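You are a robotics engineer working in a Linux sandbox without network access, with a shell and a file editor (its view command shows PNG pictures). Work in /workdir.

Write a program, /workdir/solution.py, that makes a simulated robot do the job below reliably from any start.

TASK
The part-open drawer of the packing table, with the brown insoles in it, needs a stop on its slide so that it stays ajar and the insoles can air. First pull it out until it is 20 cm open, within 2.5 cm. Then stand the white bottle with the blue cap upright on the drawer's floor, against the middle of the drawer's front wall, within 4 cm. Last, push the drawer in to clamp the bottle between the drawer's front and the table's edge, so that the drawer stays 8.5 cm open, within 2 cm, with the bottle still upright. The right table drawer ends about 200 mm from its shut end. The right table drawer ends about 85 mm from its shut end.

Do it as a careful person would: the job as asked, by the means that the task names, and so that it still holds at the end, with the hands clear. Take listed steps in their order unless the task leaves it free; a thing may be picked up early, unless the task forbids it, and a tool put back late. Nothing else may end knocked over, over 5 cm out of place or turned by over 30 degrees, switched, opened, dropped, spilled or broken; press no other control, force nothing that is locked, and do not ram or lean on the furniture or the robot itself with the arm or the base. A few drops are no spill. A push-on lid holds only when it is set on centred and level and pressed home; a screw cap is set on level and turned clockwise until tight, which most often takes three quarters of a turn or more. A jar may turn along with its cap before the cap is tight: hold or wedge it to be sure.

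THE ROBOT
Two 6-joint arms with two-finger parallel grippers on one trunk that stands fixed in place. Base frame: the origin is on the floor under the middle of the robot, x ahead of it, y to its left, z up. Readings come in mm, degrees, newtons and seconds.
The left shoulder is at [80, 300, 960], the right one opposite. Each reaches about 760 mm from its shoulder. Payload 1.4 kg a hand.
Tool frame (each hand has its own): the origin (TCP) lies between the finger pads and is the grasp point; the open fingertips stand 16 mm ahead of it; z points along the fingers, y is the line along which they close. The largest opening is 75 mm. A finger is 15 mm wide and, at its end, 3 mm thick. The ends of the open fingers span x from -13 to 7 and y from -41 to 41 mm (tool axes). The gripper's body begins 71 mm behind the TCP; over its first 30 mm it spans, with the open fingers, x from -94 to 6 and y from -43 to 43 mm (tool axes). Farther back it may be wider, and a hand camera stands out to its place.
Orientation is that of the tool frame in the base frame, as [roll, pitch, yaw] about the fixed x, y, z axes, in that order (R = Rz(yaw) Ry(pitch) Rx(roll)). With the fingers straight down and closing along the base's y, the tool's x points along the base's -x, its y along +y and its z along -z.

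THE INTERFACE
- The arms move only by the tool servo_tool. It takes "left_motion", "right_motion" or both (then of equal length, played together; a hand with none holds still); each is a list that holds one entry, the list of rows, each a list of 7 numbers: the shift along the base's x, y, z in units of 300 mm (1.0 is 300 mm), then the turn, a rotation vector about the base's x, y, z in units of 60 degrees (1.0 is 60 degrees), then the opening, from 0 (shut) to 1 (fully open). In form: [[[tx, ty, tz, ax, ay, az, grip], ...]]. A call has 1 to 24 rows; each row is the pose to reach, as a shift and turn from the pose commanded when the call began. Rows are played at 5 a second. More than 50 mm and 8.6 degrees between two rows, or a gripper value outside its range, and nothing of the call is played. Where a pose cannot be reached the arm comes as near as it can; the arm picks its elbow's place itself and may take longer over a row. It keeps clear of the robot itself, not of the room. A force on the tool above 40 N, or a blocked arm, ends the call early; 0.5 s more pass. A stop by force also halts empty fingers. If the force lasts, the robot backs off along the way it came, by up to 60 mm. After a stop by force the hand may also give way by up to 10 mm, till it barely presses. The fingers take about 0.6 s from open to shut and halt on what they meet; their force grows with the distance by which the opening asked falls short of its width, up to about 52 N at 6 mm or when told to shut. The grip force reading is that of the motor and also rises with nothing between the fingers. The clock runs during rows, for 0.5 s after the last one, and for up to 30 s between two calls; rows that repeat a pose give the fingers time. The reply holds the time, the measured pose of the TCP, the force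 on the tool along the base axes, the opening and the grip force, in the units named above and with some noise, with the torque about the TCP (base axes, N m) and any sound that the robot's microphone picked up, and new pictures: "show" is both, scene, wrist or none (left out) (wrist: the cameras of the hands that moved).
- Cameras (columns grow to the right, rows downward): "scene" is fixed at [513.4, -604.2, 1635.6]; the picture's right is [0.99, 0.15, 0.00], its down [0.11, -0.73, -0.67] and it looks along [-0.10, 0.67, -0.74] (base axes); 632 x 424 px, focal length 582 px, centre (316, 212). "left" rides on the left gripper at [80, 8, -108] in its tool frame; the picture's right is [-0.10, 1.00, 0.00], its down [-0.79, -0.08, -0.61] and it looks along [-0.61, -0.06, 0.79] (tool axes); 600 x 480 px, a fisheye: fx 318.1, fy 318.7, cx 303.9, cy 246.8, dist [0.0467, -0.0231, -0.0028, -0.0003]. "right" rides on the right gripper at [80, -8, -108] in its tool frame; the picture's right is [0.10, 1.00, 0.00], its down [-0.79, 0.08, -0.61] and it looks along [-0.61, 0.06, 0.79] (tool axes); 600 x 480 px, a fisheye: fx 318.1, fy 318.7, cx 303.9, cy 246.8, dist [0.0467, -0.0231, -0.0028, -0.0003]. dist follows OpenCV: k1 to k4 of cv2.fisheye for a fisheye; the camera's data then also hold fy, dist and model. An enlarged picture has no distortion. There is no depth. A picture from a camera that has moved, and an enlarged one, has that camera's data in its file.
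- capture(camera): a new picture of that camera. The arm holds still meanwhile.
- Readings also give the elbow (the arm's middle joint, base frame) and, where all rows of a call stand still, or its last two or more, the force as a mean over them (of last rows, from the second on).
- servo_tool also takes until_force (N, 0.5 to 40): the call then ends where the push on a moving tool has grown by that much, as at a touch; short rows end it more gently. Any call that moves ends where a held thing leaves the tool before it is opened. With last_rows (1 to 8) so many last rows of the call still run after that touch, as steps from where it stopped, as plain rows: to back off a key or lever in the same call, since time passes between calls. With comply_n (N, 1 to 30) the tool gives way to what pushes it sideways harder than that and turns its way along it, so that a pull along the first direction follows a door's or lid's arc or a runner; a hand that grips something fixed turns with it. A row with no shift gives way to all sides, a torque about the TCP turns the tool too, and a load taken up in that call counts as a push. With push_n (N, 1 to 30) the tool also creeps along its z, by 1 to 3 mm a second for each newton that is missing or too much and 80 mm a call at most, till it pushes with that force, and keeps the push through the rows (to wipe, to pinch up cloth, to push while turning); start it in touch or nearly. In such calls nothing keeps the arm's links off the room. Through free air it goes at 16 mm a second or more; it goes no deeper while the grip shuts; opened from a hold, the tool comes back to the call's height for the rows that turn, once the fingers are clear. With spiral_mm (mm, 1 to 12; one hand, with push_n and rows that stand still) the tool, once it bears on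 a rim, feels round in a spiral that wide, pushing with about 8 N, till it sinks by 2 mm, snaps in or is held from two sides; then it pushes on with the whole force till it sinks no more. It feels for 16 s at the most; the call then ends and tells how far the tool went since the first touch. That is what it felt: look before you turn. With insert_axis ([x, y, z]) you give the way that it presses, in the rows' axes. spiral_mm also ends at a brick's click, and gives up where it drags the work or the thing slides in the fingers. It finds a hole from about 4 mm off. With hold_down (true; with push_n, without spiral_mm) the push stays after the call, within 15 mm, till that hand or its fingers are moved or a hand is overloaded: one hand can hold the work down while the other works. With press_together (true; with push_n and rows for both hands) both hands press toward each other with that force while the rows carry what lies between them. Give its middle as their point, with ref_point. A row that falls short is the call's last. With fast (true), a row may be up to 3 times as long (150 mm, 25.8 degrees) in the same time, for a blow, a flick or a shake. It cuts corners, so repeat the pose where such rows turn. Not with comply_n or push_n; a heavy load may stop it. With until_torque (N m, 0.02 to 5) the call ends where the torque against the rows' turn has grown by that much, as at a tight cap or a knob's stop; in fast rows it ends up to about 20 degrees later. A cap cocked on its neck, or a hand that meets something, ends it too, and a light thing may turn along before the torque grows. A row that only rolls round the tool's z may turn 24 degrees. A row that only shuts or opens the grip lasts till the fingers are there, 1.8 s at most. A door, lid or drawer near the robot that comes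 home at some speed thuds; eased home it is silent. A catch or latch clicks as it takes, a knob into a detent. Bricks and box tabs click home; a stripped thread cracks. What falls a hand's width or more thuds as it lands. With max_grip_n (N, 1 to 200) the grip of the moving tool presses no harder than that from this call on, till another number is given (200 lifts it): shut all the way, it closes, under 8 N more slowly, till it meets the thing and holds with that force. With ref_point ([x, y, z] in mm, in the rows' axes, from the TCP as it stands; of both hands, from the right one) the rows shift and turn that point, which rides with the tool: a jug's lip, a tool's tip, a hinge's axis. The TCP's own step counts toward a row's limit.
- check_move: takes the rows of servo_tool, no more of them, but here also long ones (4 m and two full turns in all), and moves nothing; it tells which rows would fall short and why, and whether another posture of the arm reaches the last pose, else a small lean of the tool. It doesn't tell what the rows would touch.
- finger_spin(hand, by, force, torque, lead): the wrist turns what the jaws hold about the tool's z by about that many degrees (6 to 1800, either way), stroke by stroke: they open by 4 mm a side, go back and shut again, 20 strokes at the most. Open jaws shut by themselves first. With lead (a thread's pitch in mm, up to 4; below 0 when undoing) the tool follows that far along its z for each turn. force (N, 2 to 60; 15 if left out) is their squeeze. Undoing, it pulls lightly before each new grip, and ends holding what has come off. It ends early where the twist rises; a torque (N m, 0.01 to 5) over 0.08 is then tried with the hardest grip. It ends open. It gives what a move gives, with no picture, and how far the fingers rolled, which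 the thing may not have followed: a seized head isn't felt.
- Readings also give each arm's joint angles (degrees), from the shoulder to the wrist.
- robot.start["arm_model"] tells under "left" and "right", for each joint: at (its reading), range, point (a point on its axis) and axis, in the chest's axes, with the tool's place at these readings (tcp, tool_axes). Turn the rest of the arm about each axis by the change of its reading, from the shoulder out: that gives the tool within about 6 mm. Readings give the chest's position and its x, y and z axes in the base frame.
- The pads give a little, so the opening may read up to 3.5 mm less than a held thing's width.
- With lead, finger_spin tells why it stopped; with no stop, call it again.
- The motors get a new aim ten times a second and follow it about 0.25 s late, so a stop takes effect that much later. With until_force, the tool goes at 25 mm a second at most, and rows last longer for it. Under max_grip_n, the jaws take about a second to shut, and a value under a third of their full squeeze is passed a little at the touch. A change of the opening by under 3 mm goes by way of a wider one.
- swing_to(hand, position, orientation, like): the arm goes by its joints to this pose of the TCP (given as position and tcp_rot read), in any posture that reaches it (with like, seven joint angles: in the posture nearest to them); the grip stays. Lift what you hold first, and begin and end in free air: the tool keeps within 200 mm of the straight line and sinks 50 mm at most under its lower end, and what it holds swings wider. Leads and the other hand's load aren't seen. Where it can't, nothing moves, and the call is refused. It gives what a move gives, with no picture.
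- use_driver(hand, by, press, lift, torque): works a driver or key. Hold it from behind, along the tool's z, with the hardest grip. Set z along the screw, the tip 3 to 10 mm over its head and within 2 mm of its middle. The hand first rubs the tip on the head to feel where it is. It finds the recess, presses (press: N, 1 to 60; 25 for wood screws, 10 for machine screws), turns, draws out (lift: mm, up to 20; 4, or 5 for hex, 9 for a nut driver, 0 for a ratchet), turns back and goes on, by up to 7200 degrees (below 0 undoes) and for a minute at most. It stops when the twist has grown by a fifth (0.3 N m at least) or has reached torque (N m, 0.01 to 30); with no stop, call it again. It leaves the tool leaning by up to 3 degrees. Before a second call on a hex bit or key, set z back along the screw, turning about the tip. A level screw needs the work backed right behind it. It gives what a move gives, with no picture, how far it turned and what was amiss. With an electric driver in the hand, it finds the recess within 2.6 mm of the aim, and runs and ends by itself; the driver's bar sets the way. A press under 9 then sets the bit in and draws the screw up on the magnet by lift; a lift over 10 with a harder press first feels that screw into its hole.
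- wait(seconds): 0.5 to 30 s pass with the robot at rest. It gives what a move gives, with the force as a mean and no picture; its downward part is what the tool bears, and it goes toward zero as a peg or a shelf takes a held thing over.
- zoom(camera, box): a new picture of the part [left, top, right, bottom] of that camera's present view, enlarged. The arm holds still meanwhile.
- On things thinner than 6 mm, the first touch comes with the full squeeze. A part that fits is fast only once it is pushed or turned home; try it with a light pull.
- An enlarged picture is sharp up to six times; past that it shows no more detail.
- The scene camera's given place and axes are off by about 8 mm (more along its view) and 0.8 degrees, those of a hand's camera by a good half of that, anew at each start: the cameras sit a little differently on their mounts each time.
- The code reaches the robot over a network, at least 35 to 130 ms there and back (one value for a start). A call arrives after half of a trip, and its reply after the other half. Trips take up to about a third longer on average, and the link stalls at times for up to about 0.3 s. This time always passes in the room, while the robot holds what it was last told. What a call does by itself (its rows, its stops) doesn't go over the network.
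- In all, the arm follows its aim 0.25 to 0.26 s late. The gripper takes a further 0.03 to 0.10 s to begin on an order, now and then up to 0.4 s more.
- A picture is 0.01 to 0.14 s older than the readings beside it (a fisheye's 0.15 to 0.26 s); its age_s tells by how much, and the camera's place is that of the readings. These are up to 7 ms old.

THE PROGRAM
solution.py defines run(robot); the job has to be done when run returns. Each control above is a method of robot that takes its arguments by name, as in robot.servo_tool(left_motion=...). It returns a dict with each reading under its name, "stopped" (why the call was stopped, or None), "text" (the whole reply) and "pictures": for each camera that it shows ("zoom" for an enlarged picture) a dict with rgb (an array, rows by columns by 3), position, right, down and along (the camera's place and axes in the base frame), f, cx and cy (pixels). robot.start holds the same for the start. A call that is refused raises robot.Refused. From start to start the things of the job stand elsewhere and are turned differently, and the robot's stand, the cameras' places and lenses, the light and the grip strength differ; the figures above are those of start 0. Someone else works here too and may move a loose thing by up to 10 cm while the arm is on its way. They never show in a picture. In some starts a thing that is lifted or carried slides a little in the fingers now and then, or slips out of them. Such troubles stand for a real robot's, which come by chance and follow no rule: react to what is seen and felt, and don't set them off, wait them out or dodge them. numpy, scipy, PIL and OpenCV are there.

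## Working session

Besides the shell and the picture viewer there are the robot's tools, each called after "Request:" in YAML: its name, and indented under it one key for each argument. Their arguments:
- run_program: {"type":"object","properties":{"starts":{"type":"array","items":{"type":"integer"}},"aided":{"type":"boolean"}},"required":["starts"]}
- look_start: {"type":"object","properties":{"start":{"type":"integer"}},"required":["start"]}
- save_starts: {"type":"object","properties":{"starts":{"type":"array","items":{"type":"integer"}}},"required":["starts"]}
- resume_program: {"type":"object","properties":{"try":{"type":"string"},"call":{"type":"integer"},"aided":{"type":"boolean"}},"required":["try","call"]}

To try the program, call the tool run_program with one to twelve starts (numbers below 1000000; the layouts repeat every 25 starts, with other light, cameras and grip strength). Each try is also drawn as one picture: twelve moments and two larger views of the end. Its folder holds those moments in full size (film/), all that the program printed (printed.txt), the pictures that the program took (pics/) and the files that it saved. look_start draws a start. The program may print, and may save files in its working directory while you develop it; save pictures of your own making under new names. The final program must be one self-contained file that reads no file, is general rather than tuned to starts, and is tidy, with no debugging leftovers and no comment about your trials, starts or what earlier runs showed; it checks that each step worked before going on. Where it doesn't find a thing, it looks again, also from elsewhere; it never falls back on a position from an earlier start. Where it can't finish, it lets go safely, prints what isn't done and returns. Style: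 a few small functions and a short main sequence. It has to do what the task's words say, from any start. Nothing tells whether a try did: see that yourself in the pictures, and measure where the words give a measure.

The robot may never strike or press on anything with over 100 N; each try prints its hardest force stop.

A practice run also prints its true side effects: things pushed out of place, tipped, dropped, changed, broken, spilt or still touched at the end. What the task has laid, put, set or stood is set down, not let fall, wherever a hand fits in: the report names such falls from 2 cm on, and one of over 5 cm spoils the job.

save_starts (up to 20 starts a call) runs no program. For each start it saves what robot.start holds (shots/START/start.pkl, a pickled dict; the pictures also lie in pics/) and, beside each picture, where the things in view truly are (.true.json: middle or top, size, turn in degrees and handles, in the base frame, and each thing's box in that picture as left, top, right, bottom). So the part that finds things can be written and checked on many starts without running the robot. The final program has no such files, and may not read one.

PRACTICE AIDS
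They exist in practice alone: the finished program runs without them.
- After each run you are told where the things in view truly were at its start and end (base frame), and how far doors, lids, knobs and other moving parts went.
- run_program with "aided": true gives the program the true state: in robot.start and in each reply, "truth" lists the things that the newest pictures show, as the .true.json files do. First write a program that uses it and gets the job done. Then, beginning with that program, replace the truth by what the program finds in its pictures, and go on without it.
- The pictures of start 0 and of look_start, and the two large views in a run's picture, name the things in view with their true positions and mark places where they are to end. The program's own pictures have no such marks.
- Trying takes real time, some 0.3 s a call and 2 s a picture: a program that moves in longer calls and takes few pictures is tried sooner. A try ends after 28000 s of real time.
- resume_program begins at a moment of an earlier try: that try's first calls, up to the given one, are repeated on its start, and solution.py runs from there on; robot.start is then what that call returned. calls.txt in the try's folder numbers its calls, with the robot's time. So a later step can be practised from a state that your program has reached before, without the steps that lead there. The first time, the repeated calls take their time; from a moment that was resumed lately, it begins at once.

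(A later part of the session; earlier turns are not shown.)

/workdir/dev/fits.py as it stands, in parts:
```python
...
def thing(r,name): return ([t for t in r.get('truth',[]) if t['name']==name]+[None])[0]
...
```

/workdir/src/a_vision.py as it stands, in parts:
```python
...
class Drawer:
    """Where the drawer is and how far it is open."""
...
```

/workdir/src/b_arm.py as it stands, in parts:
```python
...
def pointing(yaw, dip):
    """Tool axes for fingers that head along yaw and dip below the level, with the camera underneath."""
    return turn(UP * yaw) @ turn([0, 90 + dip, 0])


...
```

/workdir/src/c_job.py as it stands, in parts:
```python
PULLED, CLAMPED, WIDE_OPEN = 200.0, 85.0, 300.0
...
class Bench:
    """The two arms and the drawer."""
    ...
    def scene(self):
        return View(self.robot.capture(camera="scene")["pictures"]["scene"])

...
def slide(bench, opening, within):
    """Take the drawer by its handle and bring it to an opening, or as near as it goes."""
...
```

```bash
cd /workdir; cat src/b_arm.py; cat src/c_job.py
```

```text
TRAVEL_HEIGHT = FLOOR_HEIGHT + 200


class Unfinished(Exception):
    """A step of the job could not be done."""


def pointing(yaw, dip):
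    """Tool axes for fingers that head along yaw and dip below the level, with the camera underneath."""
    return turn(UP * yaw) @ turn([0, 90 + dip, 0])


def bearing(direction):
    return np.degrees(np.arctan2(direction[1], direction[0]))


def turn_between(old, new):
    return Rotation.from_matrix(new @ np.swapaxes(old, -1, -2)).as_rotvec(degrees=True)


def gripper_points(gap):
    """Points on the fingers, the gripper's body and the camera, in tool axes."""
    sections = [(-13, 3, 16), (-25, 8, -13), (-55, 23, -51), (-70, 23, -68)]
    rings = [[(x, side * (gap / 2 + y), z) for x, y in ((7, 0), (7, thick), (back, thick), (back, 0))]
             for side in (-1, 1) for back, thick, z in sections]
    lines = [(a, b, 0) for i in (0, 1, 2, 4, 5, 6) for a, b in zip(rings[i], rings[i + 1])]
    rings = [[(7, -50, z), (7, 50, z), (-94, 50, z), (-94, -50, z)] for z in (-71, -100, -150, -200)]
    rings += [[(x, y, -108 + z) for x, y in ((65, -22), (65, 22), (98, 22), (98, -22))] for z in (-14, 14)]
    lines += [(ring[i - 1], ring[i], 0) for ring in rings for i in range(4)] + [((0, 0, -120), (80, 0, -108), 0)]
    return np.vstack([strokes(lines, 14)[0], [line[0] for line in lines]])


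def clearance(drawer, tcps, axes, gap):
    """For each pose of the gripper, how far it stays from the furniture."""
    points = drawer.local(np.asarray(tcps)[..., None, :] + spin(gripper_points(gap), axes))
    handle = HANDLE + np.array([[[-6, -HANDLE_HALF - 6, -6], [40, HANDLE_HALF + 6, 6]]])
    return box_distance(points, np.vstack([drawer.boxes(), handle])).min(-1)


class Arm:
    """One arm with its gripper and camera."""

    def __init__(self, robot, hand):
        self.robot, self.hand, self.side, self.opening = robot, hand, 1 if hand == "left" else -1, 1.0
        self.read(robot.start)
        self.home = self.tcp, self.axes
        self.mount = mount_error(robot.start, hand)[0]

    def read(self, reply):
        self.reply, self.gap = reply, reply[self.hand + "_finger_gap"]
        self.tcp, self.axes = tool_pose(reply, self.hand)

    def strain(self, tcps, axes):
        """For each pose, how much too near their ends the joints come; infinite where out of reach."""
        start = self.robot.start
        model = {name: np.array(value, float) for name, value in start["arm_model"][self.hand].items()}
        chest = np.transpose(start["chest axes"])
        tcps, axes = (tcps - np.array(start["chest position"])) @ chest, chest.T @ axes
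        angles, (low, high) = np.tile(model["at"], (len(axes), 1)), model["range"].T
        for _ in range(25):
            rotation, shift, joints = np.eye(3), np.zeros(3), []
            for axis, point, angle in zip(model["axis"], model["point"], (angles - model["at"]).T):
                joints.append((rotation @ axis, rotation @ point + shift))
                rotation = rotation @ turn(np.outer(angle, axis))
                shift = joints[-1][1] - rotation @ point
            tcp = rotation @ model["tcp"] + shift
            miss = np.c_[tcps - tcp, 3 * turn_between(rotation @ model["tool_axes"].T, axes)]
            slopes = np.stack([np.c_[np.radians(np.cross(axis, tcp - point)), 3 * axis + 0 * tcp] for axis, point in joints], 1)
            step = np.linalg.solve(slopes @ slopes.transpose(0, 2, 1) + 0.3 * np.eye(7), slopes @ miss[..., None])
            angles = np.clip(angles + np.clip(step[..., 0], -15, 15), low + [2, 2, 0, 18, 2, 2, 2], high)
        excess = np.maximum(low + [15, 15, 0, 55, 15, 15, 15] - angles, angles - high + [15, 15, 0, 15, 15, 15, 15])
        return np.where(np.linalg.norm(miss, axis=1) < 2, np.maximum(excess, 0).sum(1), np.inf)

    def motion(self, steps):
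        return {self.hand + "_motion": [[[*map(float, step / np.repeat([300, 60], 3)), self.opening] for step in steps]]}

    def shift(self, shift, rotation=(0, 0, 0), pace=40, **options):
        """Command a straight move, at so many mm a row. Tells whether it ran to its end."""
        rows = int(np.ceil(max(1, np.linalg.norm(shift) / pace, np.linalg.norm(rotation) / 7.5)))
        step = np.r_[shift, rotation] / rows
        for count in map(len, np.array_split(range(rows), 1 + (rows - 1) // 23)):
            steps = np.outer([*range(1, count + 1), count], step)
            self.read(self.robot.servo_tool(**self.motion(steps), **options))
            if self.reply["stopped"]:
                return False
        return True

    def move(self, tcp, axes=None, pace=40, within=4.0, tries=3):
        """Go to a pose, and make up for what the soft joints fall short. Tells whether it got near."""
        for _ in range(tries):
            rotation = np.zeros(3) if axes is None else turn_between(self.axes, axes)
            if not self.shift(tcp - self.tcp, rotation, pace) or np.linalg.norm(tcp - self.tcp) > 45:
                return False
            if np.linalg.norm(tcp - self.tcp) < within:
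                break
        return True

    def travel(self, tcp, axes):
        """Go to a pose by way of a height that clears the drawer and what is in it."""
        if self.tcp[2] < TRAVEL_HEIGHT - 20:
            self.move(np.r_[self.tcp[:2], TRAVEL_HEIGHT], tries=1)
        if tcp[2] < TRAVEL_HEIGHT - 20:
            self.move(np.r_[tcp[:2], TRAVEL_HEIGHT], axes, tries=1)
        return self.move(tcp, axes, tries=2)

    def park(self):
        if np.linalg.norm(self.tcp - self.home[0]) > 25:
            self.travel(*self.home)

    def grip(self, opening, force=200):
        self.opening = opening
        self.read(self.robot.servo_tool(**self.motion(np.zeros((5, 6))), max_grip_n=force))

    def look(self):
        return hand_view({**self.reply, "pictures": self.robot.capture(camera=self.hand)["pictures"]}, self.hand, self.mount)


PULLED, CLAMPED, WIDE_OPEN = 200.0, 85.0, 300.0
GRIP_HEIGHT = 150.0  # the bottle is taken by its cap, which stands out above the drawer's walls
TIPPED = 15.0  # a bottle that leans more than this does not stand
GRASPS = np.array([pointing(yaw, dip) for yaw in range(0, 360, 10) for dip in range(-20, 201, 10)])


class Bench:
    """The two arms and the drawer."""

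    def __init__(self, robot):
        self.robot, self.drawer = robot, None
        self.arms = [Arm(robot, "right"), Arm(robot, "left")]

    def scene(self):
        return View(self.robot.capture(camera="scene")["pictures"]["scene"])

    def other(self, arm):
        return self.arms[arm is self.arms[0]]

    def park(self):
        for arm in self.arms:
            arm.park()

    def peer(self, arm):
        """A picture along the inside of the front wall."""
        arm.opening = 1.0
        arm.travel(self.drawer.point([45, arm.side * 170, 205]), pointing(self.drawer.pose[3] - arm.side * 90, 58))
        return arm.look()

    def views(self):
        """Pictures of the drawer and the table from one place after another."""
        self.park()
        yield self.scene()
        for arm in self.arms:
            yield self.peer(arm)
            arm.travel(self.drawer.point([self.drawer.edge - 130, arm.side * 130, 330]), pointing(-arm.side * 25, 40))
            yield arm.look()
            arm.park()


def find_drawer(bench):
    for attempt in range(1, 4):
        bench.drawer, confirmed = search_drawer(bench.scene()), False
        for arm in bench.arms:
            seen = bench.drawer and fit_drawer(arm.look(), bench.drawer)
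            if seen:
                bench.drawer, confirmed = seen, True
        if confirmed:
            return
        for arm in bench.arms:
            arm.move(arm.home[0] + attempt * np.array([-30, 50 * arm.side, 0]))
    raise Unfinished("the drawer was not found")


def sight_bottle(bench, view):
    drawer = fit_drawer(view, bench.drawer)
    return search_bottle(view, drawer) if drawer else search_bottle(view, bench.drawer, slack=30)


def find_bottle(bench):
    """The first clear sighting of the bottle, else the best one, else None."""
    sightings = []
    for view in bench.views():
        sightings += filter(None, [sight_bottle(bench, view)])
        if sightings and sightings[-1].score > CLEAR_SUPPORT:
            break
    return max(sightings, key=lambda bottle: bottle.score, default=None)


def upon(axis):
    """The shortest turn that lays the upward direction along axis."""
    return turn(unit(np.cross(UP, axis)) * np.degrees(np.arccos(np.clip(axis[2], -1, 1))))


def facing(arm, point, dip):
    """Tool axes that head from the arm's shoulder toward a point."""
    return pointing(bearing(point - [0, arm.home[0][1], 0]), dip)


def rate_poses(arm, drawer, options, route, wish, gap):
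    """A cost for each choice of tool axes along a route: low where easy for the arm, roomy and as wished."""
    room = np.min([clearance(drawer, tcp, options, gap) for tcp in route], axis=0)
    cost = np.linalg.norm(turn_between(wish, options), axis=1) - 4 * np.minimum(room, 15)
    cost[(room < -2) | (cost > 130)] = np.inf
    for tcp, most in ((route[-1], np.inf), (route[0], 60), (route[-1] + 80 * UP, 60)):
        left = np.isfinite(cost)
        if left.any():
            cost[left] += np.minimum(arm.strain(np.broadcast_to(tcp, (len(cost), 3))[left], options[left]), most)
    return cost


def slide(bench, opening, within):
    """Take the drawer by its handle and bring it to an opening, or as near as it goes."""
    ends = np.array([bench.drawer.point(HANDLE), bench.drawer.opened_to(opening).point(HANDLE)])
    arm = min(bench.arms, key=lambda arm: np.linalg.norm(ends[0] - arm.home[0]))
    leans = [bench.drawer.axes @ turn([0, -19, 0]) @ pointing(-arm.side * 90, dip) for dip in (73, 83, 63, 93, 53)]
    axes = min(leans, key=lambda axes: arm.strain(ends, np.array([axes, axes])).sum())
    bench.park()
    arm.opening = 0.55
    arm.travel(ends[0] - 130 * axes[:, 2], axes)
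    for attempt in range(4):
        seen = fit_drawer(arm.look(), bench.drawer) or bench.drawer
        if seen is not bench.drawer and abs(seen.opening - opening) < within:
            bench.drawer = bench.drawer.opened_to(seen.opening)
            return arm.park()
        way = seen.inward * (seen.opening - opening)
        arm.move(seen.point(HANDLE), axes, pace=20)
        arm.grip(0)
        begin = arm.tcp
        if 7 < arm.gap < 18:
            arm.move(begin + way, pace=10, tries=2 if opening < CLAMPED else 3)
            bench.drawer = bench.drawer.opened_to(seen.opening - (arm.tcp - begin) @ seen.inward)
            arm.shift(-12 * unit(way))
        arm.grip(0.55)
        arm.move(arm.tcp - 130 * axes[:, 2], axes, tries=2)
    raise Unfinished(f"the drawer is {bench.drawer.opening:.0f} mm open instead of {opening:.0f} mm")


def neck(bottle):
    return bottle.foot + GRIP_HEIGHT * bottle.axis


def jaw_opening(bottle):
    return 0.62 if bottle.tilt > TIPPED else 1.0


def plan_grasp(arms, bottle):
    """The arm and the tool axes that take the cap best, or twice None."""
    options = upon(bottle.axis if bottle.tilt > TIPPED else UP) @ GRASPS
    options = options[options[:, 2, 2] < 0.05]
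    route = [neck(bottle) - back * options[..., 2] for back in (100, 60, 30)] + [neck(bottle)]
    costs = [rate_poses(arm, bottle.drawer, options, route, facing(arm, bottle.cap, 30 + 0.45 * bottle.tilt),
                        75 * jaw_opening(bottle)) + 0.3 * np.linalg.norm(bottle.cap - arm.home[0]) for arm in arms]
    arm, option = np.unravel_index(np.argmin(costs), np.shape(costs))
    return (arms[arm], options[option]) if np.isfinite(np.min(costs)) else (None, None)


def close_in(bench, arm, axes, bottle):
    """Bring the open fingers round the cap, looking on the way. Gives the bottle as last seen, or None."""
    arm.opening = jaw_opening(bottle)
    arm.travel(np.maximum(neck(bottle) - 120 * axes[:, 2], [-np.inf, -np.inf, TRAVEL_HEIGHT]), axes)
    bottle = sight_bottle(bench, arm.look())
    axes = bottle and plan_grasp([arm], bottle)[1]
    if axes is None:
        return None
    arm.opening = jaw_opening(bottle)
    for back in (100, 45, 0) if bottle.tilt < TIPPED else (100, 60):
        arm.move(neck(bottle) - back * axes[:, 2], axes, pace=20, within=3)
        bottle = fit_bottle(arm.look(), bottle.drawer, np.r_[bottle.cap, bottle.axis])
        if bottle is None:
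            return None
    return bottle if arm.move(neck(bottle), axes, pace=15, within=2, tries=4) else None


def felt_drawer(bench, arm, bottle):
    """The drawer at the height at which the arm that has its fingers round the cap reads it."""
    tilt = np.radians(bottle.tilt * (bottle.tilt > TIPPED))
    surface = arm.tcp[2] - GRIP_HEIGHT * np.cos(tilt) - RADIUS * np.sin(tilt)
    on_table = surface > bench.drawer.origin[2] + TABLE_TOP / 2
    return Drawer([*bench.drawer.origin[:2], surface - TABLE_TOP * on_table, *bench.drawer.pose[3:]]), on_table


def holds(arm):
    return arm.opening == 0 and 22 < arm.gap < 40


def swing_upright(arm, drawer, bottle, on_table):
    """Raise a tipped bottle by its cap, held so lightly that it swings round and hangs straight."""
    x, y, _ = drawer.local(bottle.foot)
    end = drawer.point([x, y, TABLE_TOP + 170] if on_table else [85, np.clip(y, -60, 0), 170])
    begin, axes = arm.tcp, arm.axes
    rotation = turn_between(axes, facing(arm, end, 20 if on_table else 45))
    arm.grip(0, force=5)
    for part in (0.2, 0.4, 0.6, 0.8, 1):
        if holds(arm):
            shares = [part, part, np.sin(part * np.pi / 2)]
            arm.move(begin + (end - begin) * shares, turn(rotation * part ** 2) @ axes, pace=12, tries=2)


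def carry_in(arm, drawer, on_table):
    """Lift the bottle and take it to hang over the drawer's floor, clear of the walls."""
    route = drawer.point([[70, 0, GRIP_HEIGHT + 45], [45, 0, GRIP_HEIGHT + 25], [RADIUS, 0, GRIP_HEIGHT]])
    options = turn(np.outer(range(-60, 61, 5), UP)) @ arm.axes
    wish = facing(arm, route[-1], -np.degrees(np.arcsin(arm.axes[2, 2])))
    costs = rate_poses(arm, drawer, options, route, wish, arm.gap)
    axes = options[np.argmin(costs)] if np.isfinite(costs.min()) else arm.axes
    height = route[-1, 2] + (TABLE_TOP + 30 if on_table else 35)
    for tcp, axes in ((np.r_[arm.tcp[:2], height], arm.axes), (np.r_[route[0, :2], height + 10], axes), (route[0], axes)):
        if holds(arm):
            arm.move(tcp, axes, pace=20, within=10, tries=2)


def line_up(bench, arm, drawer):
    """Steer the hanging bottle upright to the front wall by the other hand's camera. Gives its foot's height."""
    watcher = bench.other(arm)
    view = bench.peer(watcher)
    seen = fit_drawer(view, bench.drawer) or bench.drawer
    place, axes, offset = view.place, view.axes, seen.origin - drawer.origin + (CAP_HEIGHT - GRIP_HEIGHT) * UP
    for x, height in ((45, 30), (RADIUS + 6, 22), (RADIUS + 2, 18), (RADIUS + 2, 18), (RADIUS + 2, 18)):
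        view.place, view.axes = place, axes
        bottle = fit_bottle(view, seen, np.r_[arm.tcp + offset, UP], 8) or Bottle(np.r_[arm.tcp + offset, UP], seen)
        offset = (offset + bottle.cap - arm.tcp) / 2
        cap, foot = seen.local(bottle.cap), seen.local(bottle.foot)
        if not holds(arm) or max(abs(cap[0] - x), abs(foot[0] - x)) < 3 and x < RADIUS + 3:
            break
        way = [x - cap[0], -drawer.local(arm.tcp)[1], height - foot[2]]
        arm.move(arm.tcp + drawer.axes @ way, upon(bottle.axis).T @ arm.axes, pace=8, within=3, tries=2)
        view = watcher.look()
    return seen.local(arm.tcp + offset)[2] - CAP_HEIGHT


def lower(arm, height):
    """Go down in ever shorter steps until the floor takes the bottle."""
    floor = arm.tcp[2] - height
    for _ in range(16):
        above = arm.tcp[2] - floor
        step = np.clip(above / 2, 2.5, 10)
        if above < -15 or not holds(arm) or not arm.shift(-step * UP, pace=4):
            return
        if above < 8 and arm.tcp[2] - floor > above - 0.4 * step:
            return


def let_go(arm):
    arm.grip(0.9)
    arm.move(arm.tcp - 30 * arm.axes[:, 2] + 50 * UP, pace=20, tries=1)
    arm.park()


def move_bottle(bench, arm, axes, bottle):
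    """Take the bottle and set it down by the front wall. Tells whether it stayed in the hand."""
    bench.other(arm).park()
    bottle = close_in(bench, arm, axes, bottle)
    if bottle is None:
        return False
    drawer, on_table = felt_drawer(bench, arm, bottle)
    if bottle.tilt > TIPPED:
        swing_upright(arm, drawer, bottle, on_table)
    arm.grip(0)
    carry_in(arm, drawer, on_table)
    if holds(arm):
        lower(arm, line_up(bench, arm, drawer))
    held = holds(arm)
    let_go(arm)
    return held


def in_place(bottle):
    x, y, z = bottle.drawer.local(bottle.foot)
    return bottle.tilt < 8 and abs(x - RADIUS) < 9 and abs(y) < 30 and abs(z) < 15


def stand_bottle(bench):
    """Take the bottle from wherever it is to the front wall, until it is seen standing there."""
    for attempt in range(5):
        bottle = find_bottle(bench)
        arm, axes = plan_grasp(bench.arms, bottle) if bottle else (None, None)
        if arm is None and bench.drawer.opening > WIDE_OPEN - 25:
            raise Unfinished("the bottle is out of sight or out of reach")
        if arm is None:
            slide(bench, WIDE_OPEN, 25)
        elif move_bottle(bench, arm, axes, bottle):
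            bottle = sight_bottle(bench, bench.other(arm).look())
            if bottle and in_place(bottle):
                return
    raise Unfinished("the bottle does not stand against the front wall")


def run(robot):
    bench = Bench(robot)
    try:
        find_drawer(bench)
        slide(bench, PULLED, 10)
        stand_bottle(bench)
        slide(bench, CLAMPED - 10, 18)
    except Unfinished as reason:
        print("Not done:", reason)
    bench.park()
```

```bash
cd /workdir; cat mk.sh; for f in dev/hook.py dev/watch.py dev/drop.py dev/oracle.py dev/sum.py dev/fits.py dev/sim.py; do echo "#### $f"; cat $f; done; ls runs
```

```text
#!/bin/bash
cat src/a_vision.py src/b_arm.py src/c_job.py dev/hook.py dev/watch.py "$@" > solution.py
#### dev/hook.py


# ---- development only
import pickle
_F=open('trace.txt','w'); LOG=[]; TRUTH={}; FITS=[]
np.set_printoptions(precision=1,suppress=True,linewidth=200)
def say(*a):
    _F.write(' '.join(map(str,a))+'\n'); _F.flush()
def thing(r,name):
    return ([t for t in r.get('truth',[]) if t['name']==name]+[None])[0]
def brief(r):
    b,l,d=thing(r,'sole wash bottle'),thing(r,'lid'),thing(r,'right table drawer')
    return ' '.join([f"B{b['centre']} tilt {b['tilt']}" if b else '',f"cap{l['centre']}" if l else '',f"open {d['now']}" if d else ''])
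class Spy:
    def __init__(s,robot): s._r=robot; s.start=robot.start; s.Refused=robot.Refused; s.n=0; LOG.append(('start',robot.start))
    def __getattr__(s,name):
        f=getattr(s._r,name)
        def g(**k):
            r=f(**k); s.n+=1
            if name=='servo_tool':
                for h in('left','right'):
                    if h+'_motion' in k:
                        m=np.array(k[h+'_motion'][0]); say(s.n,h[0].upper(),'t',r['time'],len(m),'d',m[-1,:3]*300,m[-1,3:6]*60,'->',r[h+'_position'],r[h+'_tcp_rot'],'F',r[h+'_ft_force'],'gap',r[h+'_finger_gap'],r[h+'_grip_force'],r['stopped'] or '')
            elif name=='check_move': say(s.n,'check',r['text'][:150].replace('\n',' '))
            else: say(s.n,name,k,brief(r))
            if r.get('pictures'): LOG.append((s.n,r)); TRUTH['pic']=r; TRUTH['n']=s.n
            return r
        return g
def dump(): pickle.dump(LOG,open('log.pkl','wb')); pickle.dump(FITS,open('fits.pkl','wb'))
MODEL={'arm_model': {'left': {'at': [-0.08, 26.41, 0.0, 92.29, 62.09, 89.62, -0.32], 'range': [[-148.0, 173.0], [-88.0, 118.0], [0.0, 0.0], [2.0, 175.0], [-88.0, 88.0], [2.0, 178.0], [-118.0, 118.0]], 'point': [[60.0, 300.0, -40.9], [80.0, 300.0, 0.0], [80.0, 300.0, 0.0], [197.4, 300.2, 236.4], [441.1, 300.5, 171.4], [479.6, 300.6, 96.9], [439.6, 300.3, 62.1]], 'axis': [[0.0, 0.0, -1.0], [-0.0014, 1.0, 0.0], [0.0, 0.0, 0.0], [-0.0014, 1.0, 0.0], [-0.0014, 1.0, 0.0], [0.9999, 0.0014, -0.0137], [0.0137, 0.0066, 0.9999]], 'slides': [False, False, False, False, False, False, False], 'tcp': [393.9, 299.6, -68.3], 'tool_axes': [[-0.9999, 0.0041, 0.0137], [0.004, 1.0, -0.0067], [-0.0137, -0.0066, -0.9999]]}, 'right': {'at': [-0.11, 26.81, 0.0, 93.35, 60.58, 90.34, -0.24], 'range': [[-148.0, 173.0], [-88.0, 118.0], [0.0, 0.0], [2.0, 175.0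], [-88.0, 88.0], [2.0, 178.0], [-118.0, 118.0]], 'point': [[60.0, -300.0, -40.9], [80.0, -300.0, 0.0], [80.0, -300.0, 0.0], [199.1, -300.2, 235.6], [441.1, -300.7, 164.4], [479.6, -300.8, 89.9], [439.6, -300.9, 55.1]], 'axis': [[0.0, 0.0, 1.0], [0.0019, 1.0, 0.0], [0.0, 0.0, 0.0], [0.0019, 1.0, 0.0], [0.0019, 1.0, 0.0], [-0.9999, 0.0019, 0.0129], [-0.0129, -0.0058, -0.9999]], 'slides': [False, False, False, False, False, False, False], 'tcp': [394.0, -301.8, -75.3], 'tool_axes': [[-0.9999, -0.0023, 0.0129], [-0.0024, 1.0, -0.0058], [-0.0129, -0.0058, -0.9999]]}}, 'chest position': [-0.1, -0.1, 959.8], 'chest axes': [[1.0, 0.0, 0.0], [0.0, 1.0, 0.0], [0.0, 0.0, 1.0]]}
def resumed(robot):
    robot=Spy(robot)
    if 'arm_model' not in robot.start or len(robot.start['pictures'])<3:
        g=[min(1,robot.start.get(h+'_finger_gap',75)/75) for h in('left','right')]
        robot.start={**MODEL,**robot.servo_tool(left_motion=[[[0,0,0,0,0,0,g[0]]]],right_motion=[[[0,0,0,0,0,0,g[1]]]],show='both')}
    return robot
#### dev/watch.py
import time as _t, copy as _c, traceback as _tb
def _true():
    r=TRUTH.get('pic',{}); d,b,l=thing(r,'right table drawer'),thing(r,'sole wash bottle'),thing(r,'lid')
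    D=d and Drawer([d['handles'][0][0]+51,d['handles'][0][1],704,0,d['now']])
    B=b and l and Bottle([*l['centre'],*(np.array(l['centre'])-b['centre'])],D)
    return D,B
_bf=best_fit
def best_fit(*a,**k):
    r=_bf(*a,**k); TRUTH['score']=round(float(r[1]),2); TRUTH['pose']=r[0]; return r
def _wrap(name):
    f=globals()[name]
    def g(*a,**k):
        t=_t.process_time(); TRUTH['score']=None
        if name in('fit_drawer','fit_bottle','search_bottle'): v0=a[0]; rec=dict(n=TRUTH.get('n'),fn=name,place=v0.place,axes=v0.axes,pivot=v0.pivot,slack=v0.slack,free=np.packbits(v0.free>.5),drawer=a[1].pose,guess=a[2] if name=='fit_bottle' else None)
        else: say('>>',name,*[x for x in a if isinstance(x,(int,float))])
        r=f(*a,**k); D,B=_true(); t=round(_t.process_time()-t,1)
        if name=='fit_drawer': say('   drawer',TRUTH['score'],r and r.pose,'err',r and D and r.pose-D.pose,'fix',TRUTH['pose'][5:],t,'s')
        elif name in('fit_bottle','search_bottle'):
            say('  ',name,TRUTH['score'],r and f'cap {a[1].local(r.cap)} foot {a[1].local(r.foot)} tilt {r.tilt:.0f}',*(['| true cap',D.local(B.cap),'foot',D.local(B.foot),'abs err',r and r.cap-B.cap] if D and B else []),t,'s')
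        elif name=='plan_grasp': say('   pose',r[0] and (r[0].hand,'yaw',round(bearing(r[1][:,2])),'dip',round(-np.degrees(np.arcsin(r[1][2,2]))),'y_z',round(float(r[1][2,1]),2),'room',round(float(clearance(a[1].drawer,neck(a[1]),r[1],75*jaw_opening(a[1]))))),t,'s')
        if name in('fit_drawer','fit_bottle','search_bottle'): FITS.append({**rec,'pose':TRUTH.get('pose'),'score':TRUTH['score'],'ok':r is not None})
        return r
    globals()[name]=g
for _n in 'fit_drawer fit_bottle search_bottle plan_grasp slide close_in swing_upright carry_in line_up lower let_go find_bottle'.split(): _wrap(_n)
_run=run
def run(robot):
    robot=resumed(robot)
    try: _run(robot)
    except Exception: print(_tb.format_exc()[-900:])
    finally: dump()
#### dev/drop.py
# deliberate drop during the first carry, and truth as a stand-in where the search is wrong
_carry=carry_in; _DROPS=[1]
def carry_in(arm,drawer,on_table):
    if not _DROPS[0]: return _carry(arm,drawer,on_table)
    _DROPS[0]-=1; rng=np.random.default_rng(int(abs(arm.tcp).sum()*1000)+SEED)
    a=arm.tcp+35*UP; b=np.r_[drawer.point([70,0,0])[:2],a[2]]; c=drawer.point([70,0,215])
    arm.move(a,pace=20,within=10,tries=2); u=rng.uniform(*SPAN)
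    arm.move(a+(b-a)*min(u,1)+(c-b)*max(u-1,0),pace=20,within=10,tries=1)
    say('>> DROP',u); arm.grip(.7); arm.grip(0)
SEED=0; SPAN=(.15,1.5)
#### dev/oracle.py
_search=search_bottle
def search_bottle(view,drawer,slack=15):
    r=_search(view,drawer,slack); D,B=_true()
    if B is None or r and np.linalg.norm(r.cap-B.cap)<45 and r.axis@B.axis>.94: return r
    say('   WRONG' if r else '   MISSED'); return None
_find=find_bottle
def find_bottle(bench):
    S=[sight_bottle(bench,v) for v in bench.views()]
    return max(filter(None,S),key=lambda b:b.score,default=None)
#### dev/sum.py
import sys,re
for run in sys.argv[1:]:
    print('=====',run); out=[]; last=''; n=''
    for l in open(f'runs/{run}/trace.txt'):
        l=l.rstrip()
        m=re.match(r'(\d+) capture \{.camera.: .(\w)',l)
        if m: n=m.group(1)+m.group(2); t=re.search(r'tilt (\d+)',l); tt=t and t.group(1)
        if l.startswith('>>'):
            w=l[3:].split(); out.append('\n' *(w[0] in('find_bottle','close_in','carry_in','slide'))+w[0].upper()+(f'({float(w[1]):.0f})' if len(w)>1 else ''))
        elif 'search_bottle' in l or ('fit_bottle' in l and 'None |' in l):
            sc=l.split()[1]; e=re.search(r'tilt (\d+)',l); tr=re.search(r'true cap \[(.*?)\] foot \[(.*?)\]',l)
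            f=lambda g:','.join(str(round(float(x))) for x in g.split())
            T=tr and f'<{f(tr.group(1))}|{f(tr.group(2))}>'
            out.append(f"{n}{'F' if 'fit_b' in l else ''}:{sc}/{'t'+e.group(1) if e else 'None'}"+(T if T and T!=last else '')); last=T or last
        elif 'WRONG' in l: out.append('WRONG')
        elif l.startswith('   pose'): out.append('P'+re.sub(r"['() ]",'',l[8:-6]))
        elif 'stopped' in l: out.append('STOP#'+l.split()[0]+' '+l[l.index('):')+2:][:28])
    print(' '.join(out))
#### dev/fits.py
import sys; sys.path[:0]=['src','dev']
from t1 import *
from functools import partial
def thing(r,name): return ([t for t in r.get('truth',[]) if t['name']==name]+[None])[0]
def records(run):
    L=dict(pickle.load(open(f'runs/{run}/log.pkl','rb')))
    for f in pickle.load(open(f'runs/{run}/fits.pkl','rb')):
        r=L[f['n']]; cam=list(r['pictures'])[0]; v=View(r['pictures'][cam])
        v.place,v.axes,v.pivot,v.slack=f['place'],f['axes'],f['pivot'],f['slack']; v.free=np.unpackbits(f['free'])[:v.free.size].reshape(v.free.shape).astype(np.float32)
        b,l,d=thing(r,'sole wash bottle'),thing(r,'lid'),thing(r,'right table drawer')
        f.update(view=v,cam=cam,run=run,B=b and l and Bottle([*l['centre'],*(np.array(l['centre'])-b['centre'])],None),D=d and Drawer(true_drawer([d])))
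        yield f
def picture(f,pose=None,k=1):
    v=f['view']; pose=f['pose'] if pose is None else pose
    o=drawer_outline if f['fn']=='fit_drawer' else partial(bottle_outline,drawer=Drawer(f['drawer']))
    im=cv2.resize((v.rgb*(0.6+0.4*v.free[...,None])).astype(np.uint8),None,fx=k,fy=k,interpolation=cv2.INTER_CUBIC)
    if pose is not None: draw(v,o,pose,k,im)
    cv2.putText(im,f"{f['run']} {f['n']} {f['cam']} {f['fn']} {f['score']}",(4,14),0,.5,(255,255,0),1)
    return im
if __name__=='__main__':
    run=sys.argv[1]; want=sys.argv[2:]
    F={(str(f['n'])+('d' if f['fn']=='fit_drawer' else '')):f for f in records(run)}
    save([picture(F[w]) for w in want],3 if len(want)>4 else 2)
#### dev/sim.py
import sys,pickle,time,json,glob; sys.path[:0]=['src','dev']
exec(''.join(open(f).read() for f in sorted(glob.glob('/workdir/src/[a-c]_*.py'))))
np.set_printoptions(precision=1,suppress=True,linewidth=200)
class Fake: start=pickle.load(open('/workdir/shots/0/start.pkl','rb'))
L,R=Arm(Fake,'left'),Arm(Fake,'right')
def dr(hx,hy,o): return Drawer([hx+51,hy,704,0,140]).opened_to(o)
002_start1
004_start0
005_start0
006_start1
006_start12
006_start15
006_start21
006_start3
006_start8
007_start1
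007_start15
008_start1
008_start15
009_start1
010_start1
011_start1
012_start1
013_start1
014_start0
014_start3
015_start0
016_start0
016_start15
016_start3
016_start8
017_start2
017_start4
017_start5
017_start6
017_start7
017_start9
```

```bash
cd /workdir; sed -n '/>> line_up/,/>> slide/p' runs/016_start3/trace.txt | cut -c1-230 | head -70
```

```text
>> line_up
41 R t 69.3 14 d [118.6 211.5  21.5] [ 25.3 -24.8  87.5] -> [515.3, -91.9, 909.7] [-179.5, 32.0, -90.3] F [-6.1, -2.1, -0.8] gap 75.0 0.1 
42 R t 70.3 2 d [ 0.3  0.9 -4. ] [0.  0.4 0.6] -> [514.9, -90.3, 905.5] [179.9, 32.0, -89.8] F [-12.8, -3.3, -2.9] gap 75.0 0.1 
43 capture {'camera': 'right'} B[546.0, 84.0, 826.0] tilt 1 cap[547.0, 84.0, 900.0] open 197.1
   drawer 0.54 [480.   85.9 699.5   0.1 199.6] err [ 4.   5.9 -4.5  0.1  2.5] fix [ 1.   0.6 -3.6] 0.8 s
   fit_bottle 0.45 cap [ 69.1  -2.1 199.6] foot [70.2 -0.4 46.6] tilt 1 | true cap [ 71.   4. 196.] foot [68.9  4.  43. ] abs err [ 2.1  0.  -0.9] 1.1 s
44 L t 73.9 5 d [-24.1  -1.7 -16.6] [-0.6  0.4 -0. ] -> [517.9, 79.4, 903.4] [179.9, 79.7, 154.4] F [1.5, 0.6, -0.3] gap 30.9 55.0 
45 L t 74.9 2 d [-5.4 -0.4 -3.1] [-0.6  0.4  0.2] -> [513.0, 78.3, 900.2] [-175.7, 79.5, 159.3] F [0.2, -0.1, -0.5] gap 30.9 55.4 
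46 capture {'camera': 'right'} B[523.0, 83.0, 809.0] tilt 1 cap[524.0, 84.0, 884.0] open 197.1
   fit_bottle 0.45 cap [ 46.8  -2.5 183.6] foot [47.6 -2.3 30.6] tilt 0 | true cap [ 48.   4. 180.] foot [46.  2. 27.] abs err [ 2.8 -0.4 -0.9] 1.0 s
47 L t 77.2 3 d [-12.8   0.7  -8.6] [-0.1  0.3  0. ] -> [498.6, 79.2, 891.7] [-174.3, 79.5, 160.5] F [4.5, -2.4, -3.7] gap 30.9 55.4 
48 capture {'camera': 'right'} B[509.0, 84.0, 801.0] tilt 1 cap[510.0, 85.0, 875.0] open 197.1
   fit_bottle 0.41 cap [ 33.5  -2.5 175.7] foot [30.7 -4.3 22.8] tilt 1 | true cap [ 34.   5. 171.] foot [31.9  2.9 18. ] abs err [ 3.5 -1.5  0.3] 1.1 s
49 L t 79.4 2 d [-3.5 -0.2 -4.8] [ 0.7 -1.1  0. ] -> [495.6, 78.9, 891.1] [-178.3, 80.2, 156.5] F [0.0, 0.6, 0.1] gap 30.9 54.9 
50 L t 80.4 2 d [-0.5  0.1 -4.2] [ 0.3 -0.1  0.1] -> [494.7, 79.1, 887.1] [179.1, 80.5, 154.4] F [0.7, 0.3, 0.3] gap 30.9 54.8 
51 capture {'camera': 'right'} B[507.0, 85.0, 797.0] tilt 1 cap[506.0, 86.0, 871.0] open 197.1
   fit_bottle 0.41 cap [ 29.2  -2.4 171.1] foot [33.9 -0.3 18.2] tilt 2 | true cap [ 30.   6. 167.] foot [32.1  3.9 14. ] abs err [ 3.3 -2.4 -0.3] 1.1 s
52 L t 82.6 2 d [ 0.8 -0.1 -0.2] [-0.8  1.7  0. ] -> [495.4, 79.5, 887.3] [-177.0, 80.2, 158.4] F [3.0, -0.7, -7.1] gap 30.9 54.7 
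53 capture {'camera': 'right'} B[507.0, 85.0, 796.0] tilt 1 cap[507.0, 86.0, 870.0] open 197.1
   fit_bottle 0.4 cap [ 29.9  -2.6 170.3] foot [33.3 -1.2 17.4] tilt 1 | true cap [ 31.   6. 166.] foot [31.   3.9 13. ] abs err [ 2.9 -2.6 -0.1] 1.1 s
54 L t 84.8 2 d [ 0.1 -0.5  0.6] [-0.5  1.3  0. ] -> [496.0, 80.8, 885.4] [-173.3, 79.3, 162.2] F [1.3, 0.0, -5.0] gap 30.9 55.2 
55 L t 85.8 2 d [-0.5 -1.8  2.5] [-0.2  0.2 -0.2] -> [495.8, 79.5, 885.5] [-172.9, 78.9, 162.5] F [1.0, -0.2, -6.5] gap 30.9 55.3 
56 capture {'camera': 'right'} B[507.0, 85.0, 794.0] tilt 1 cap[507.0, 86.0, 869.0] open 197.2
>> lower 15.730004381858862
57 L t 87.1 3 d [-0. -0. -5.] [0. 0. 0.] -> [495.7, 79.3, 884.6] [-172.6, 78.8, 162.7] F [-0.5, 0.4, -0.4] gap 30.9 55.0 
58 L t 88.3 3 d [-0. -0. -5.] [0. 0. 0.] -> [495.5, 79.2, 881.4] [-172.4, 78.8, 163.0] F [-0.7, -0.1, -0.6] gap 30.9 54.8 
59 L t 89.5 3 d [-0. -0. -5.] [0. 0. 0.] -> [495.6, 78.7, 876.7] [-172.1, 78.7, 163.3] F [-0.7, 0.4, 0.9] gap 30.9 54.7 
60 L t 90.7 3 d [-0. -0. -5.] [0. 0. 0.] -> [496.2, 78.9, 873.8] [-169.9, 79.1, 165.5] F [-0.6, -0.2, 0.2] gap 30.9 55.4 
61 L t 92.0 3 d [-0. -0. -5.] [0. 0. 0.] -> [496.5, 77.6, 873.5] [-168.7, 79.6, 166.5] F [-2.7, 1.5, 2.5] gap 30.6 54.7 
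62 L t 93.2 3 d [-0. -0. -5.] [0. 0. 0.] -> [497.5, 77.1, 873.0] [-166.8, 80.5, 168.4] F [-2.0, 0.9, 2.3] gap 30.6 54.8 
>> let_go
63 L t 95.0 5 d [0. 0. 0.] [0. 0. 0.] -> [497.5, 76.6, 873.3] [-166.6, 80.5, 168.5] F [-2.8, 1.2, 2.6] gap 67.5 0.0 
64 L t 96.6 5 d [-26.8  12.6  54.8] [0. 0. 0.] -> [475.3, 86.3, 927.9] [-163.1, 81.6, 171.9] F [3.1, -1.4, -2.7] gap 67.5 0.1 
65 L t 99.8 13 d [-76.4 213.1 -43.2] [20.3 79.5 18.6] -> [394.8, 296.3, 888.6] [-179.8, 0.5, 179.6] F [-5.6, -1.2, -0.7] gap 67.5 0.2 
66 L t 100.8 2 d [ 4.1  3.1 -3.9] [ 0.6  0.1 -0.1] -> [397.8, 299.0, 884.9] [179.6, 0.3, 179.7] F [-4.4, -0.9, -1.3] gap 67.5 0.0 
67 capture {'camera': 'right'} B[510.0, 82.0, 783.0] tilt 0 cap[510.0, 82.0, 857.0] open 197.2
   drawer 0.57 [480.1  84.9 700.    0.1 200. ] err [ 4.1  4.9 -4.   0.1  2.8] fix [ 0.8  0.9 -3.6] 0.9 s
   search_bottle 0.51 cap [ 33.9 -20.5 162.2] foot [ 30.5 -24.1   9.2] tilt 2 | true cap [ 34.   2. 153.] foot [34.  2.  0.] abs err [  4.1 -17.5   5.1] 1.0 s
>> slide 75.0 18
```

```bash
cd /workdir; ls runs/016_start3 runs/016_start3/film | head -40; cat runs/016_start3/printed.txt | head; sed -n 55,75p runs/014_start0/calls.txt | cut -c1-200
```

```text
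runs/016_start3:
calls.txt
film
film.png
fits.pkl
log.pkl
pics
printed.txt
solution.py
trace.txt

runs/016_start3/film:
00_0s.png
01_8s.png
02_18s.png
03_30s.png
04_44s.png
05_54s.png
06_66s.png
07_79s.png
08_91s.png
09_112s.png
10_126s.png
11_136s.png
55 78.0 s servo_tool
56 78.0 s capture
57 80.8 s servo_tool
58 81.8 s servo_tool
59 82.8 s servo_tool
60 84.0 s servo_tool
61 85.4 s servo_tool
62 87.1 s servo_tool
63 88.9 s servo_tool
64 91.5 s servo_tool
65 91.6 s capture
66 97.6 s servo_tool
67 98.6 s servo_tool
68 98.8 s capture
69 102.4 s servo_tool
70 103.4 s servo_tool
71 104.3 s servo_tool
72 104.4 s capture
73 110.8 s servo_tool
74 112.6 s servo_tool
75 114.6 s servo_tool
```

```bash
cd /workdir; grep -n "capture" runs/014_start0/trace.txt | sed -n 8,20p | cut -c1-200
cat > dev/push.py <<'EOF'
def _bench(robot):
    bench=Bench(robot)
    for a in bench.arms: a.home=np.array([394.,300*a.side,888]),pointing(0,90)@np.eye(3); a.home=(a.home[0],np.diag([-1.,1,-1]))
    d=thing(robot.capture(camera='scene'),'right table drawer'); bench.drawer=Drawer([d['handles'][0][0]+51,d['handles'][0][1],704,0,d['now']])
    return bench
def _run(robot):
    bench=_bench(robot); slide(bench,CLAMPED-10,18); bench.scene()
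EOF
./mk.sh dev/push.py
```

```text
42:26 capture {'camera': 'right'} B[639.0, -18.0, 919.0] tilt 0 cap[639.0, -18.0, 993.0] open 199.2
46:29 capture {'camera': 'right'} B[639.0, -18.0, 919.0] tilt 0 cap[639.0, -18.0, 993.0] open 199.2
51:33 capture {'camera': 'right'} B[639.0, -18.0, 919.0] tilt 0 cap[639.0, -18.0, 993.0] open 199.2
68:45 capture {'camera': 'left'} B[489.0, 45.0, 830.0] tilt 2 cap[488.0, 48.0, 905.0] open 199.2
74:49 capture {'camera': 'left'} B[468.0, 37.0, 809.0] tilt 1 cap[467.0, 37.0, 884.0] open 199.2
79:52 capture {'camera': 'left'} B[459.0, 37.0, 798.0] tilt 2 cap[458.0, 36.0, 873.0] open 199.2
85:56 capture {'camera': 'left'} B[457.0, 17.0, 784.0] tilt 3 cap[455.0, 20.0, 858.0] open 199.2
97:65 capture {'camera': 'left'} B[473.0, 27.0, 783.0] tilt 0 cap[473.0, 27.0, 857.0] open 199.1
103:68 capture {'camera': 'scene'} B[473.0, 27.0, 783.0] tilt 0 cap[473.0, 27.0, 857.0] open 199.1
112:72 capture {'camera': 'left'} B[473.0, 27.0, 783.0] tilt 0 cap[473.0, 27.0, 857.0] open 199.1
123:77 capture {'camera': 'right'} B[473.0, 27.0, 783.0] tilt 0 cap[473.0, 27.0, 857.0] open 199.1
127:78 capture {'camera': 'scene'} B[473.0, 27.0, 783.0] tilt 0 cap[473.0, 27.0, 857.0] open 199.1
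134:80 capture {'camera': 'left'} B[473.0, 27.0, 783.0] tilt 0 cap[473.0, 27.0, 857.0] open 199.1
```

Request:
resume_program:
  try: "014_start0"
  call: 65
  aided: true

```text
start 0: the program ran to its end; ended at 126 s after 22 calls; force stops 0; side effects: none; picture: runs/018_start0/film.png
truly, at the start (base frame, mm): right table drawer middle [609.0, 30.0, 732.0], slid to 140.0 (shut 0.0, open 340.0); sole wash bottle middle [639.0, -18.0, 919.0], turned -101.0 degrees; right insole middle [645.0, 149.0, 709.0], turned -92.0 degrees; right insole middle [651.0, 151.0, 706.0], turned -89.0 degrees; lid middle [639.0, -18.0, 993.0], turned -101.0 degrees; emergency stop button middle [679.0, -572.0, 929.0], slid to 0.0 (shut 0.0, open 8.0); red stop button middle [679.0, -638.0, 912.0], slid to -0.0 (shut 0.0, open 4.0)
truly, at the end (base frame, mm): right table drawer middle [664.0, 30.0, 732.0], slid to 84.6 (shut 0.0, open 340.0); sole wash bottle middle [570.0, 27.0, 783.0], turned -87.0 degrees; lid middle [570.0, 27.0, 858.0], turned -87.0 degrees; right insole middle [700.0, 149.0, 709.0], turned -92.0 degrees; right insole middle [707.0, 151.0, 706.0], turned -89.0 degrees; emergency stop button middle [679.0, -572.0, 929.0], slid to 0.0 (shut 0.0, open 8.0); red stop button middle [679.0, -638.0, 912.0], slid to -0.0 (shut 0.0, open 4.0)
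truly, parts that move: right table drawer slides from 0 (shut) to 340 (open) mm: 140 at the start, 84.6 to 199.2 on the way, 84.6 at the end; emergency stop button slides from 0 (shut) to 8 (open) mm: 0 at the start, 0 to 0 on the way, 0 at the end; red stop button slides from 0 (shut) to 4 (open) mm: -0 at the start, -0 to -0 on the way, -0 at the end; detector power button slides from 0 (shut) to 3 (open) mm: -0 at the start, -0 to -0 on the way, -0 at the end; small right shoe strap turns from 0 (shut) to 47 (open) degrees: 22 at the start, 22 to 22 on the way, 22 at the end; small right shoe tongue turns from 0 (shut) to -55 (open) degrees: -50 at the start, -50 to -50 on the way, -50 at the end
```

```bash
cd /workdir; cat runs/018_start0/trace.txt | cut -c1-220
```

```text
1 L t 92.4 1 d [0. 0. 0.] [0. 0. 0.] -> [466.3, 210.7, 905.4] [-179.9, 32.3, 90.2] F [0.4, 0.2, 0.3] gap 74.5 0.0 
1 R t 92.4 1 d [0. 0. 0.] [0. 0. 0.] -> [391.6, -301.1, 886.4] [-179.8, -0.6, 179.6] F [-5.1, -0.6, 0.1] gap 60.4 0.0 
2 capture {'camera': 'scene'} B[473.0, 27.0, 783.0] tilt 0 cap[473.0, 27.0, 857.0] open 199.1
>> slide 75.0 18
3 L t 96.3 14 d [-72.3  89.3 -17.4] [25.3 25.3 87.2] -> [392.6, 296.0, 886.7] [-179.5, 0.2, 179.1] F [-3.9, -0.7, -0.8] gap 74.5 0.2 
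4 L t 97.3 2 d [1.4 4.  1.3] [0.5 0.2 0.9] -> [393.8, 300.3, 888.7] [-179.9, 0.3, -179.8] F [-3.8, -0.3, -0.5] gap 74.5 0.1 
5 L t 100.7 14 d [ -61.3 -232.3   15.3] [  2.  -28.  -91.4] -> [332.8, 69.7, 903.2] [160.3, 15.9, 85.5] F [-0.4, 1.6, -0.6] gap 41.4 0.0 
6 L t 101.9 3 d [ -0.3  -1.7 -41.7] [-0.2 -0.1 -1.2] -> [335.5, 67.1, 865.9] [159.5, 16.1, 83.9] F [0.3, 0.5, 0.5] gap 41.4 0.1 
7 L t 102.9 2 d [-3.   0.9 -4.4] [0.1 0.7 0.2] -> [332.8, 67.7, 861.4] [160.0, 16.0, 84.1] F [-0.2, -0.1, 1.5] gap 41.4 0.0 
8 capture {'camera': 'left'} B[473.0, 27.0, 783.0] tilt 0 cap[473.0, 27.0, 857.0] open 199.1
   drawer 0.64 [427.2  36.9 698.1   0.  199.2] err [ 3.2  6.9 -5.9  0.   0.1] fix [-2.3 -2.2 -1.7] 0.9 s
9 L t 106.0 8 d [  43.4  -30.8 -123.3] [-0.   0.2  0.2] -> [369.8, 39.9, 736.1] [160.8, 15.6, 84.6] F [-2.2, 1.0, 2.3] gap 41.4 0.1 
10 L t 107.0 2 d [ 6.4 -3.   2. ] [-0.5 -0.5 -0.1] -> [377.0, 35.2, 737.5] [159.9, 16.3, 84.2] F [-2.6, 2.6, 2.1] gap 41.4 0.0 
11 L t 109.2 5 d [0. 0. 0.] [0. 0. 0.] -> [378.4, 33.9, 738.2] [160.0, 16.5, 84.3] F [-1.6, 0.9, 3.0] gap 11.8 51.5 
12 L t 112.6 14 d [124.2   0.    0. ] [0. 0. 0.] -> [490.3, 32.3, 737.8] [162.5, 16.9, 85.3] F [-8.3, 3.1, 3.3] gap 11.8 51.9 
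13 L t 113.8 3 d [12.3  1.6  0.4] [0. 0. 0.] -> [493.0, 32.7, 737.8] [164.6, 17.0, 85.9] F [-11.2, 3.0, 5.6] gap 11.8 51.8 
14 L t 114.8 2 d [-12.  -0.  -0.] [0. 0. 0.] -> [492.5, 32.7, 737.6] [163.3, 17.6, 85.5] F [1.5, -1.8, 4.6] gap 11.8 52.1 
15 L t 116.6 5 d [0. 0. 0.] [0. 0. 0.] -> [496.7, 33.0, 739.0] [162.0, 17.0, 84.8] F [-1.6, -1.1, 1.9] gap 40.7 0.0 
16 L t 118.3 5 d [-40.5  38.  117.5] [ 0.8 -1.8  0. ] -> [464.5, 73.1, 850.1] [158.7, 15.7, 83.6] F [7.9, -3.8, -1.2] gap 40.7 0.0 
17 L t 119.2 2 d [-8.3 -2.1  6.4] [-0.2  1.5  0.3] -> [455.9, 75.3, 854.1] [160.3, 15.5, 84.4] F [0.6, -0.1, -2.1] gap 40.7 0.0 
18 capture {'camera': 'left'} B[570.0, 27.0, 783.0] tilt 0 cap[570.0, 27.0, 858.0] open 84.6
   drawer 0.64 [537.7  34.2 698.9   0.   83.6] err [-0.3  4.2 -5.1  0.  -1. ] fix [-1.9 -2.2 -1.7] 0.7 s
19 L t 121.2 3 d [ 0.   0.  49.9] [0. 0. 0.] -> [456.5, 75.2, 901.9] [160.5, 15.4, 84.4] F [0.0, -0.5, -1.8] gap 40.7 0.2 
20 L t 124.6 14 d [-62.5 224.8 -13.9] [-1.9 27.5 91.4] -> [392.6, 297.9, 896.5] [179.2, 0.6, 179.8] F [-3.8, -0.3, -0.9] gap 40.7 0.2 
21 L t 125.6 2 d [ 1.4  2.1 -8.5] [-0.8  0.6  0.2] -> [392.8, 299.0, 888.8] [180.0, -0.3, -179.6] F [-2.0, -1.1, 0.6] gap 40.7 0.1 
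22 capture {'camera': 'scene'} B[570.0, 27.0, 783.0] tilt 0 cap[570.0, 27.0, 858.0] open 84.6
```

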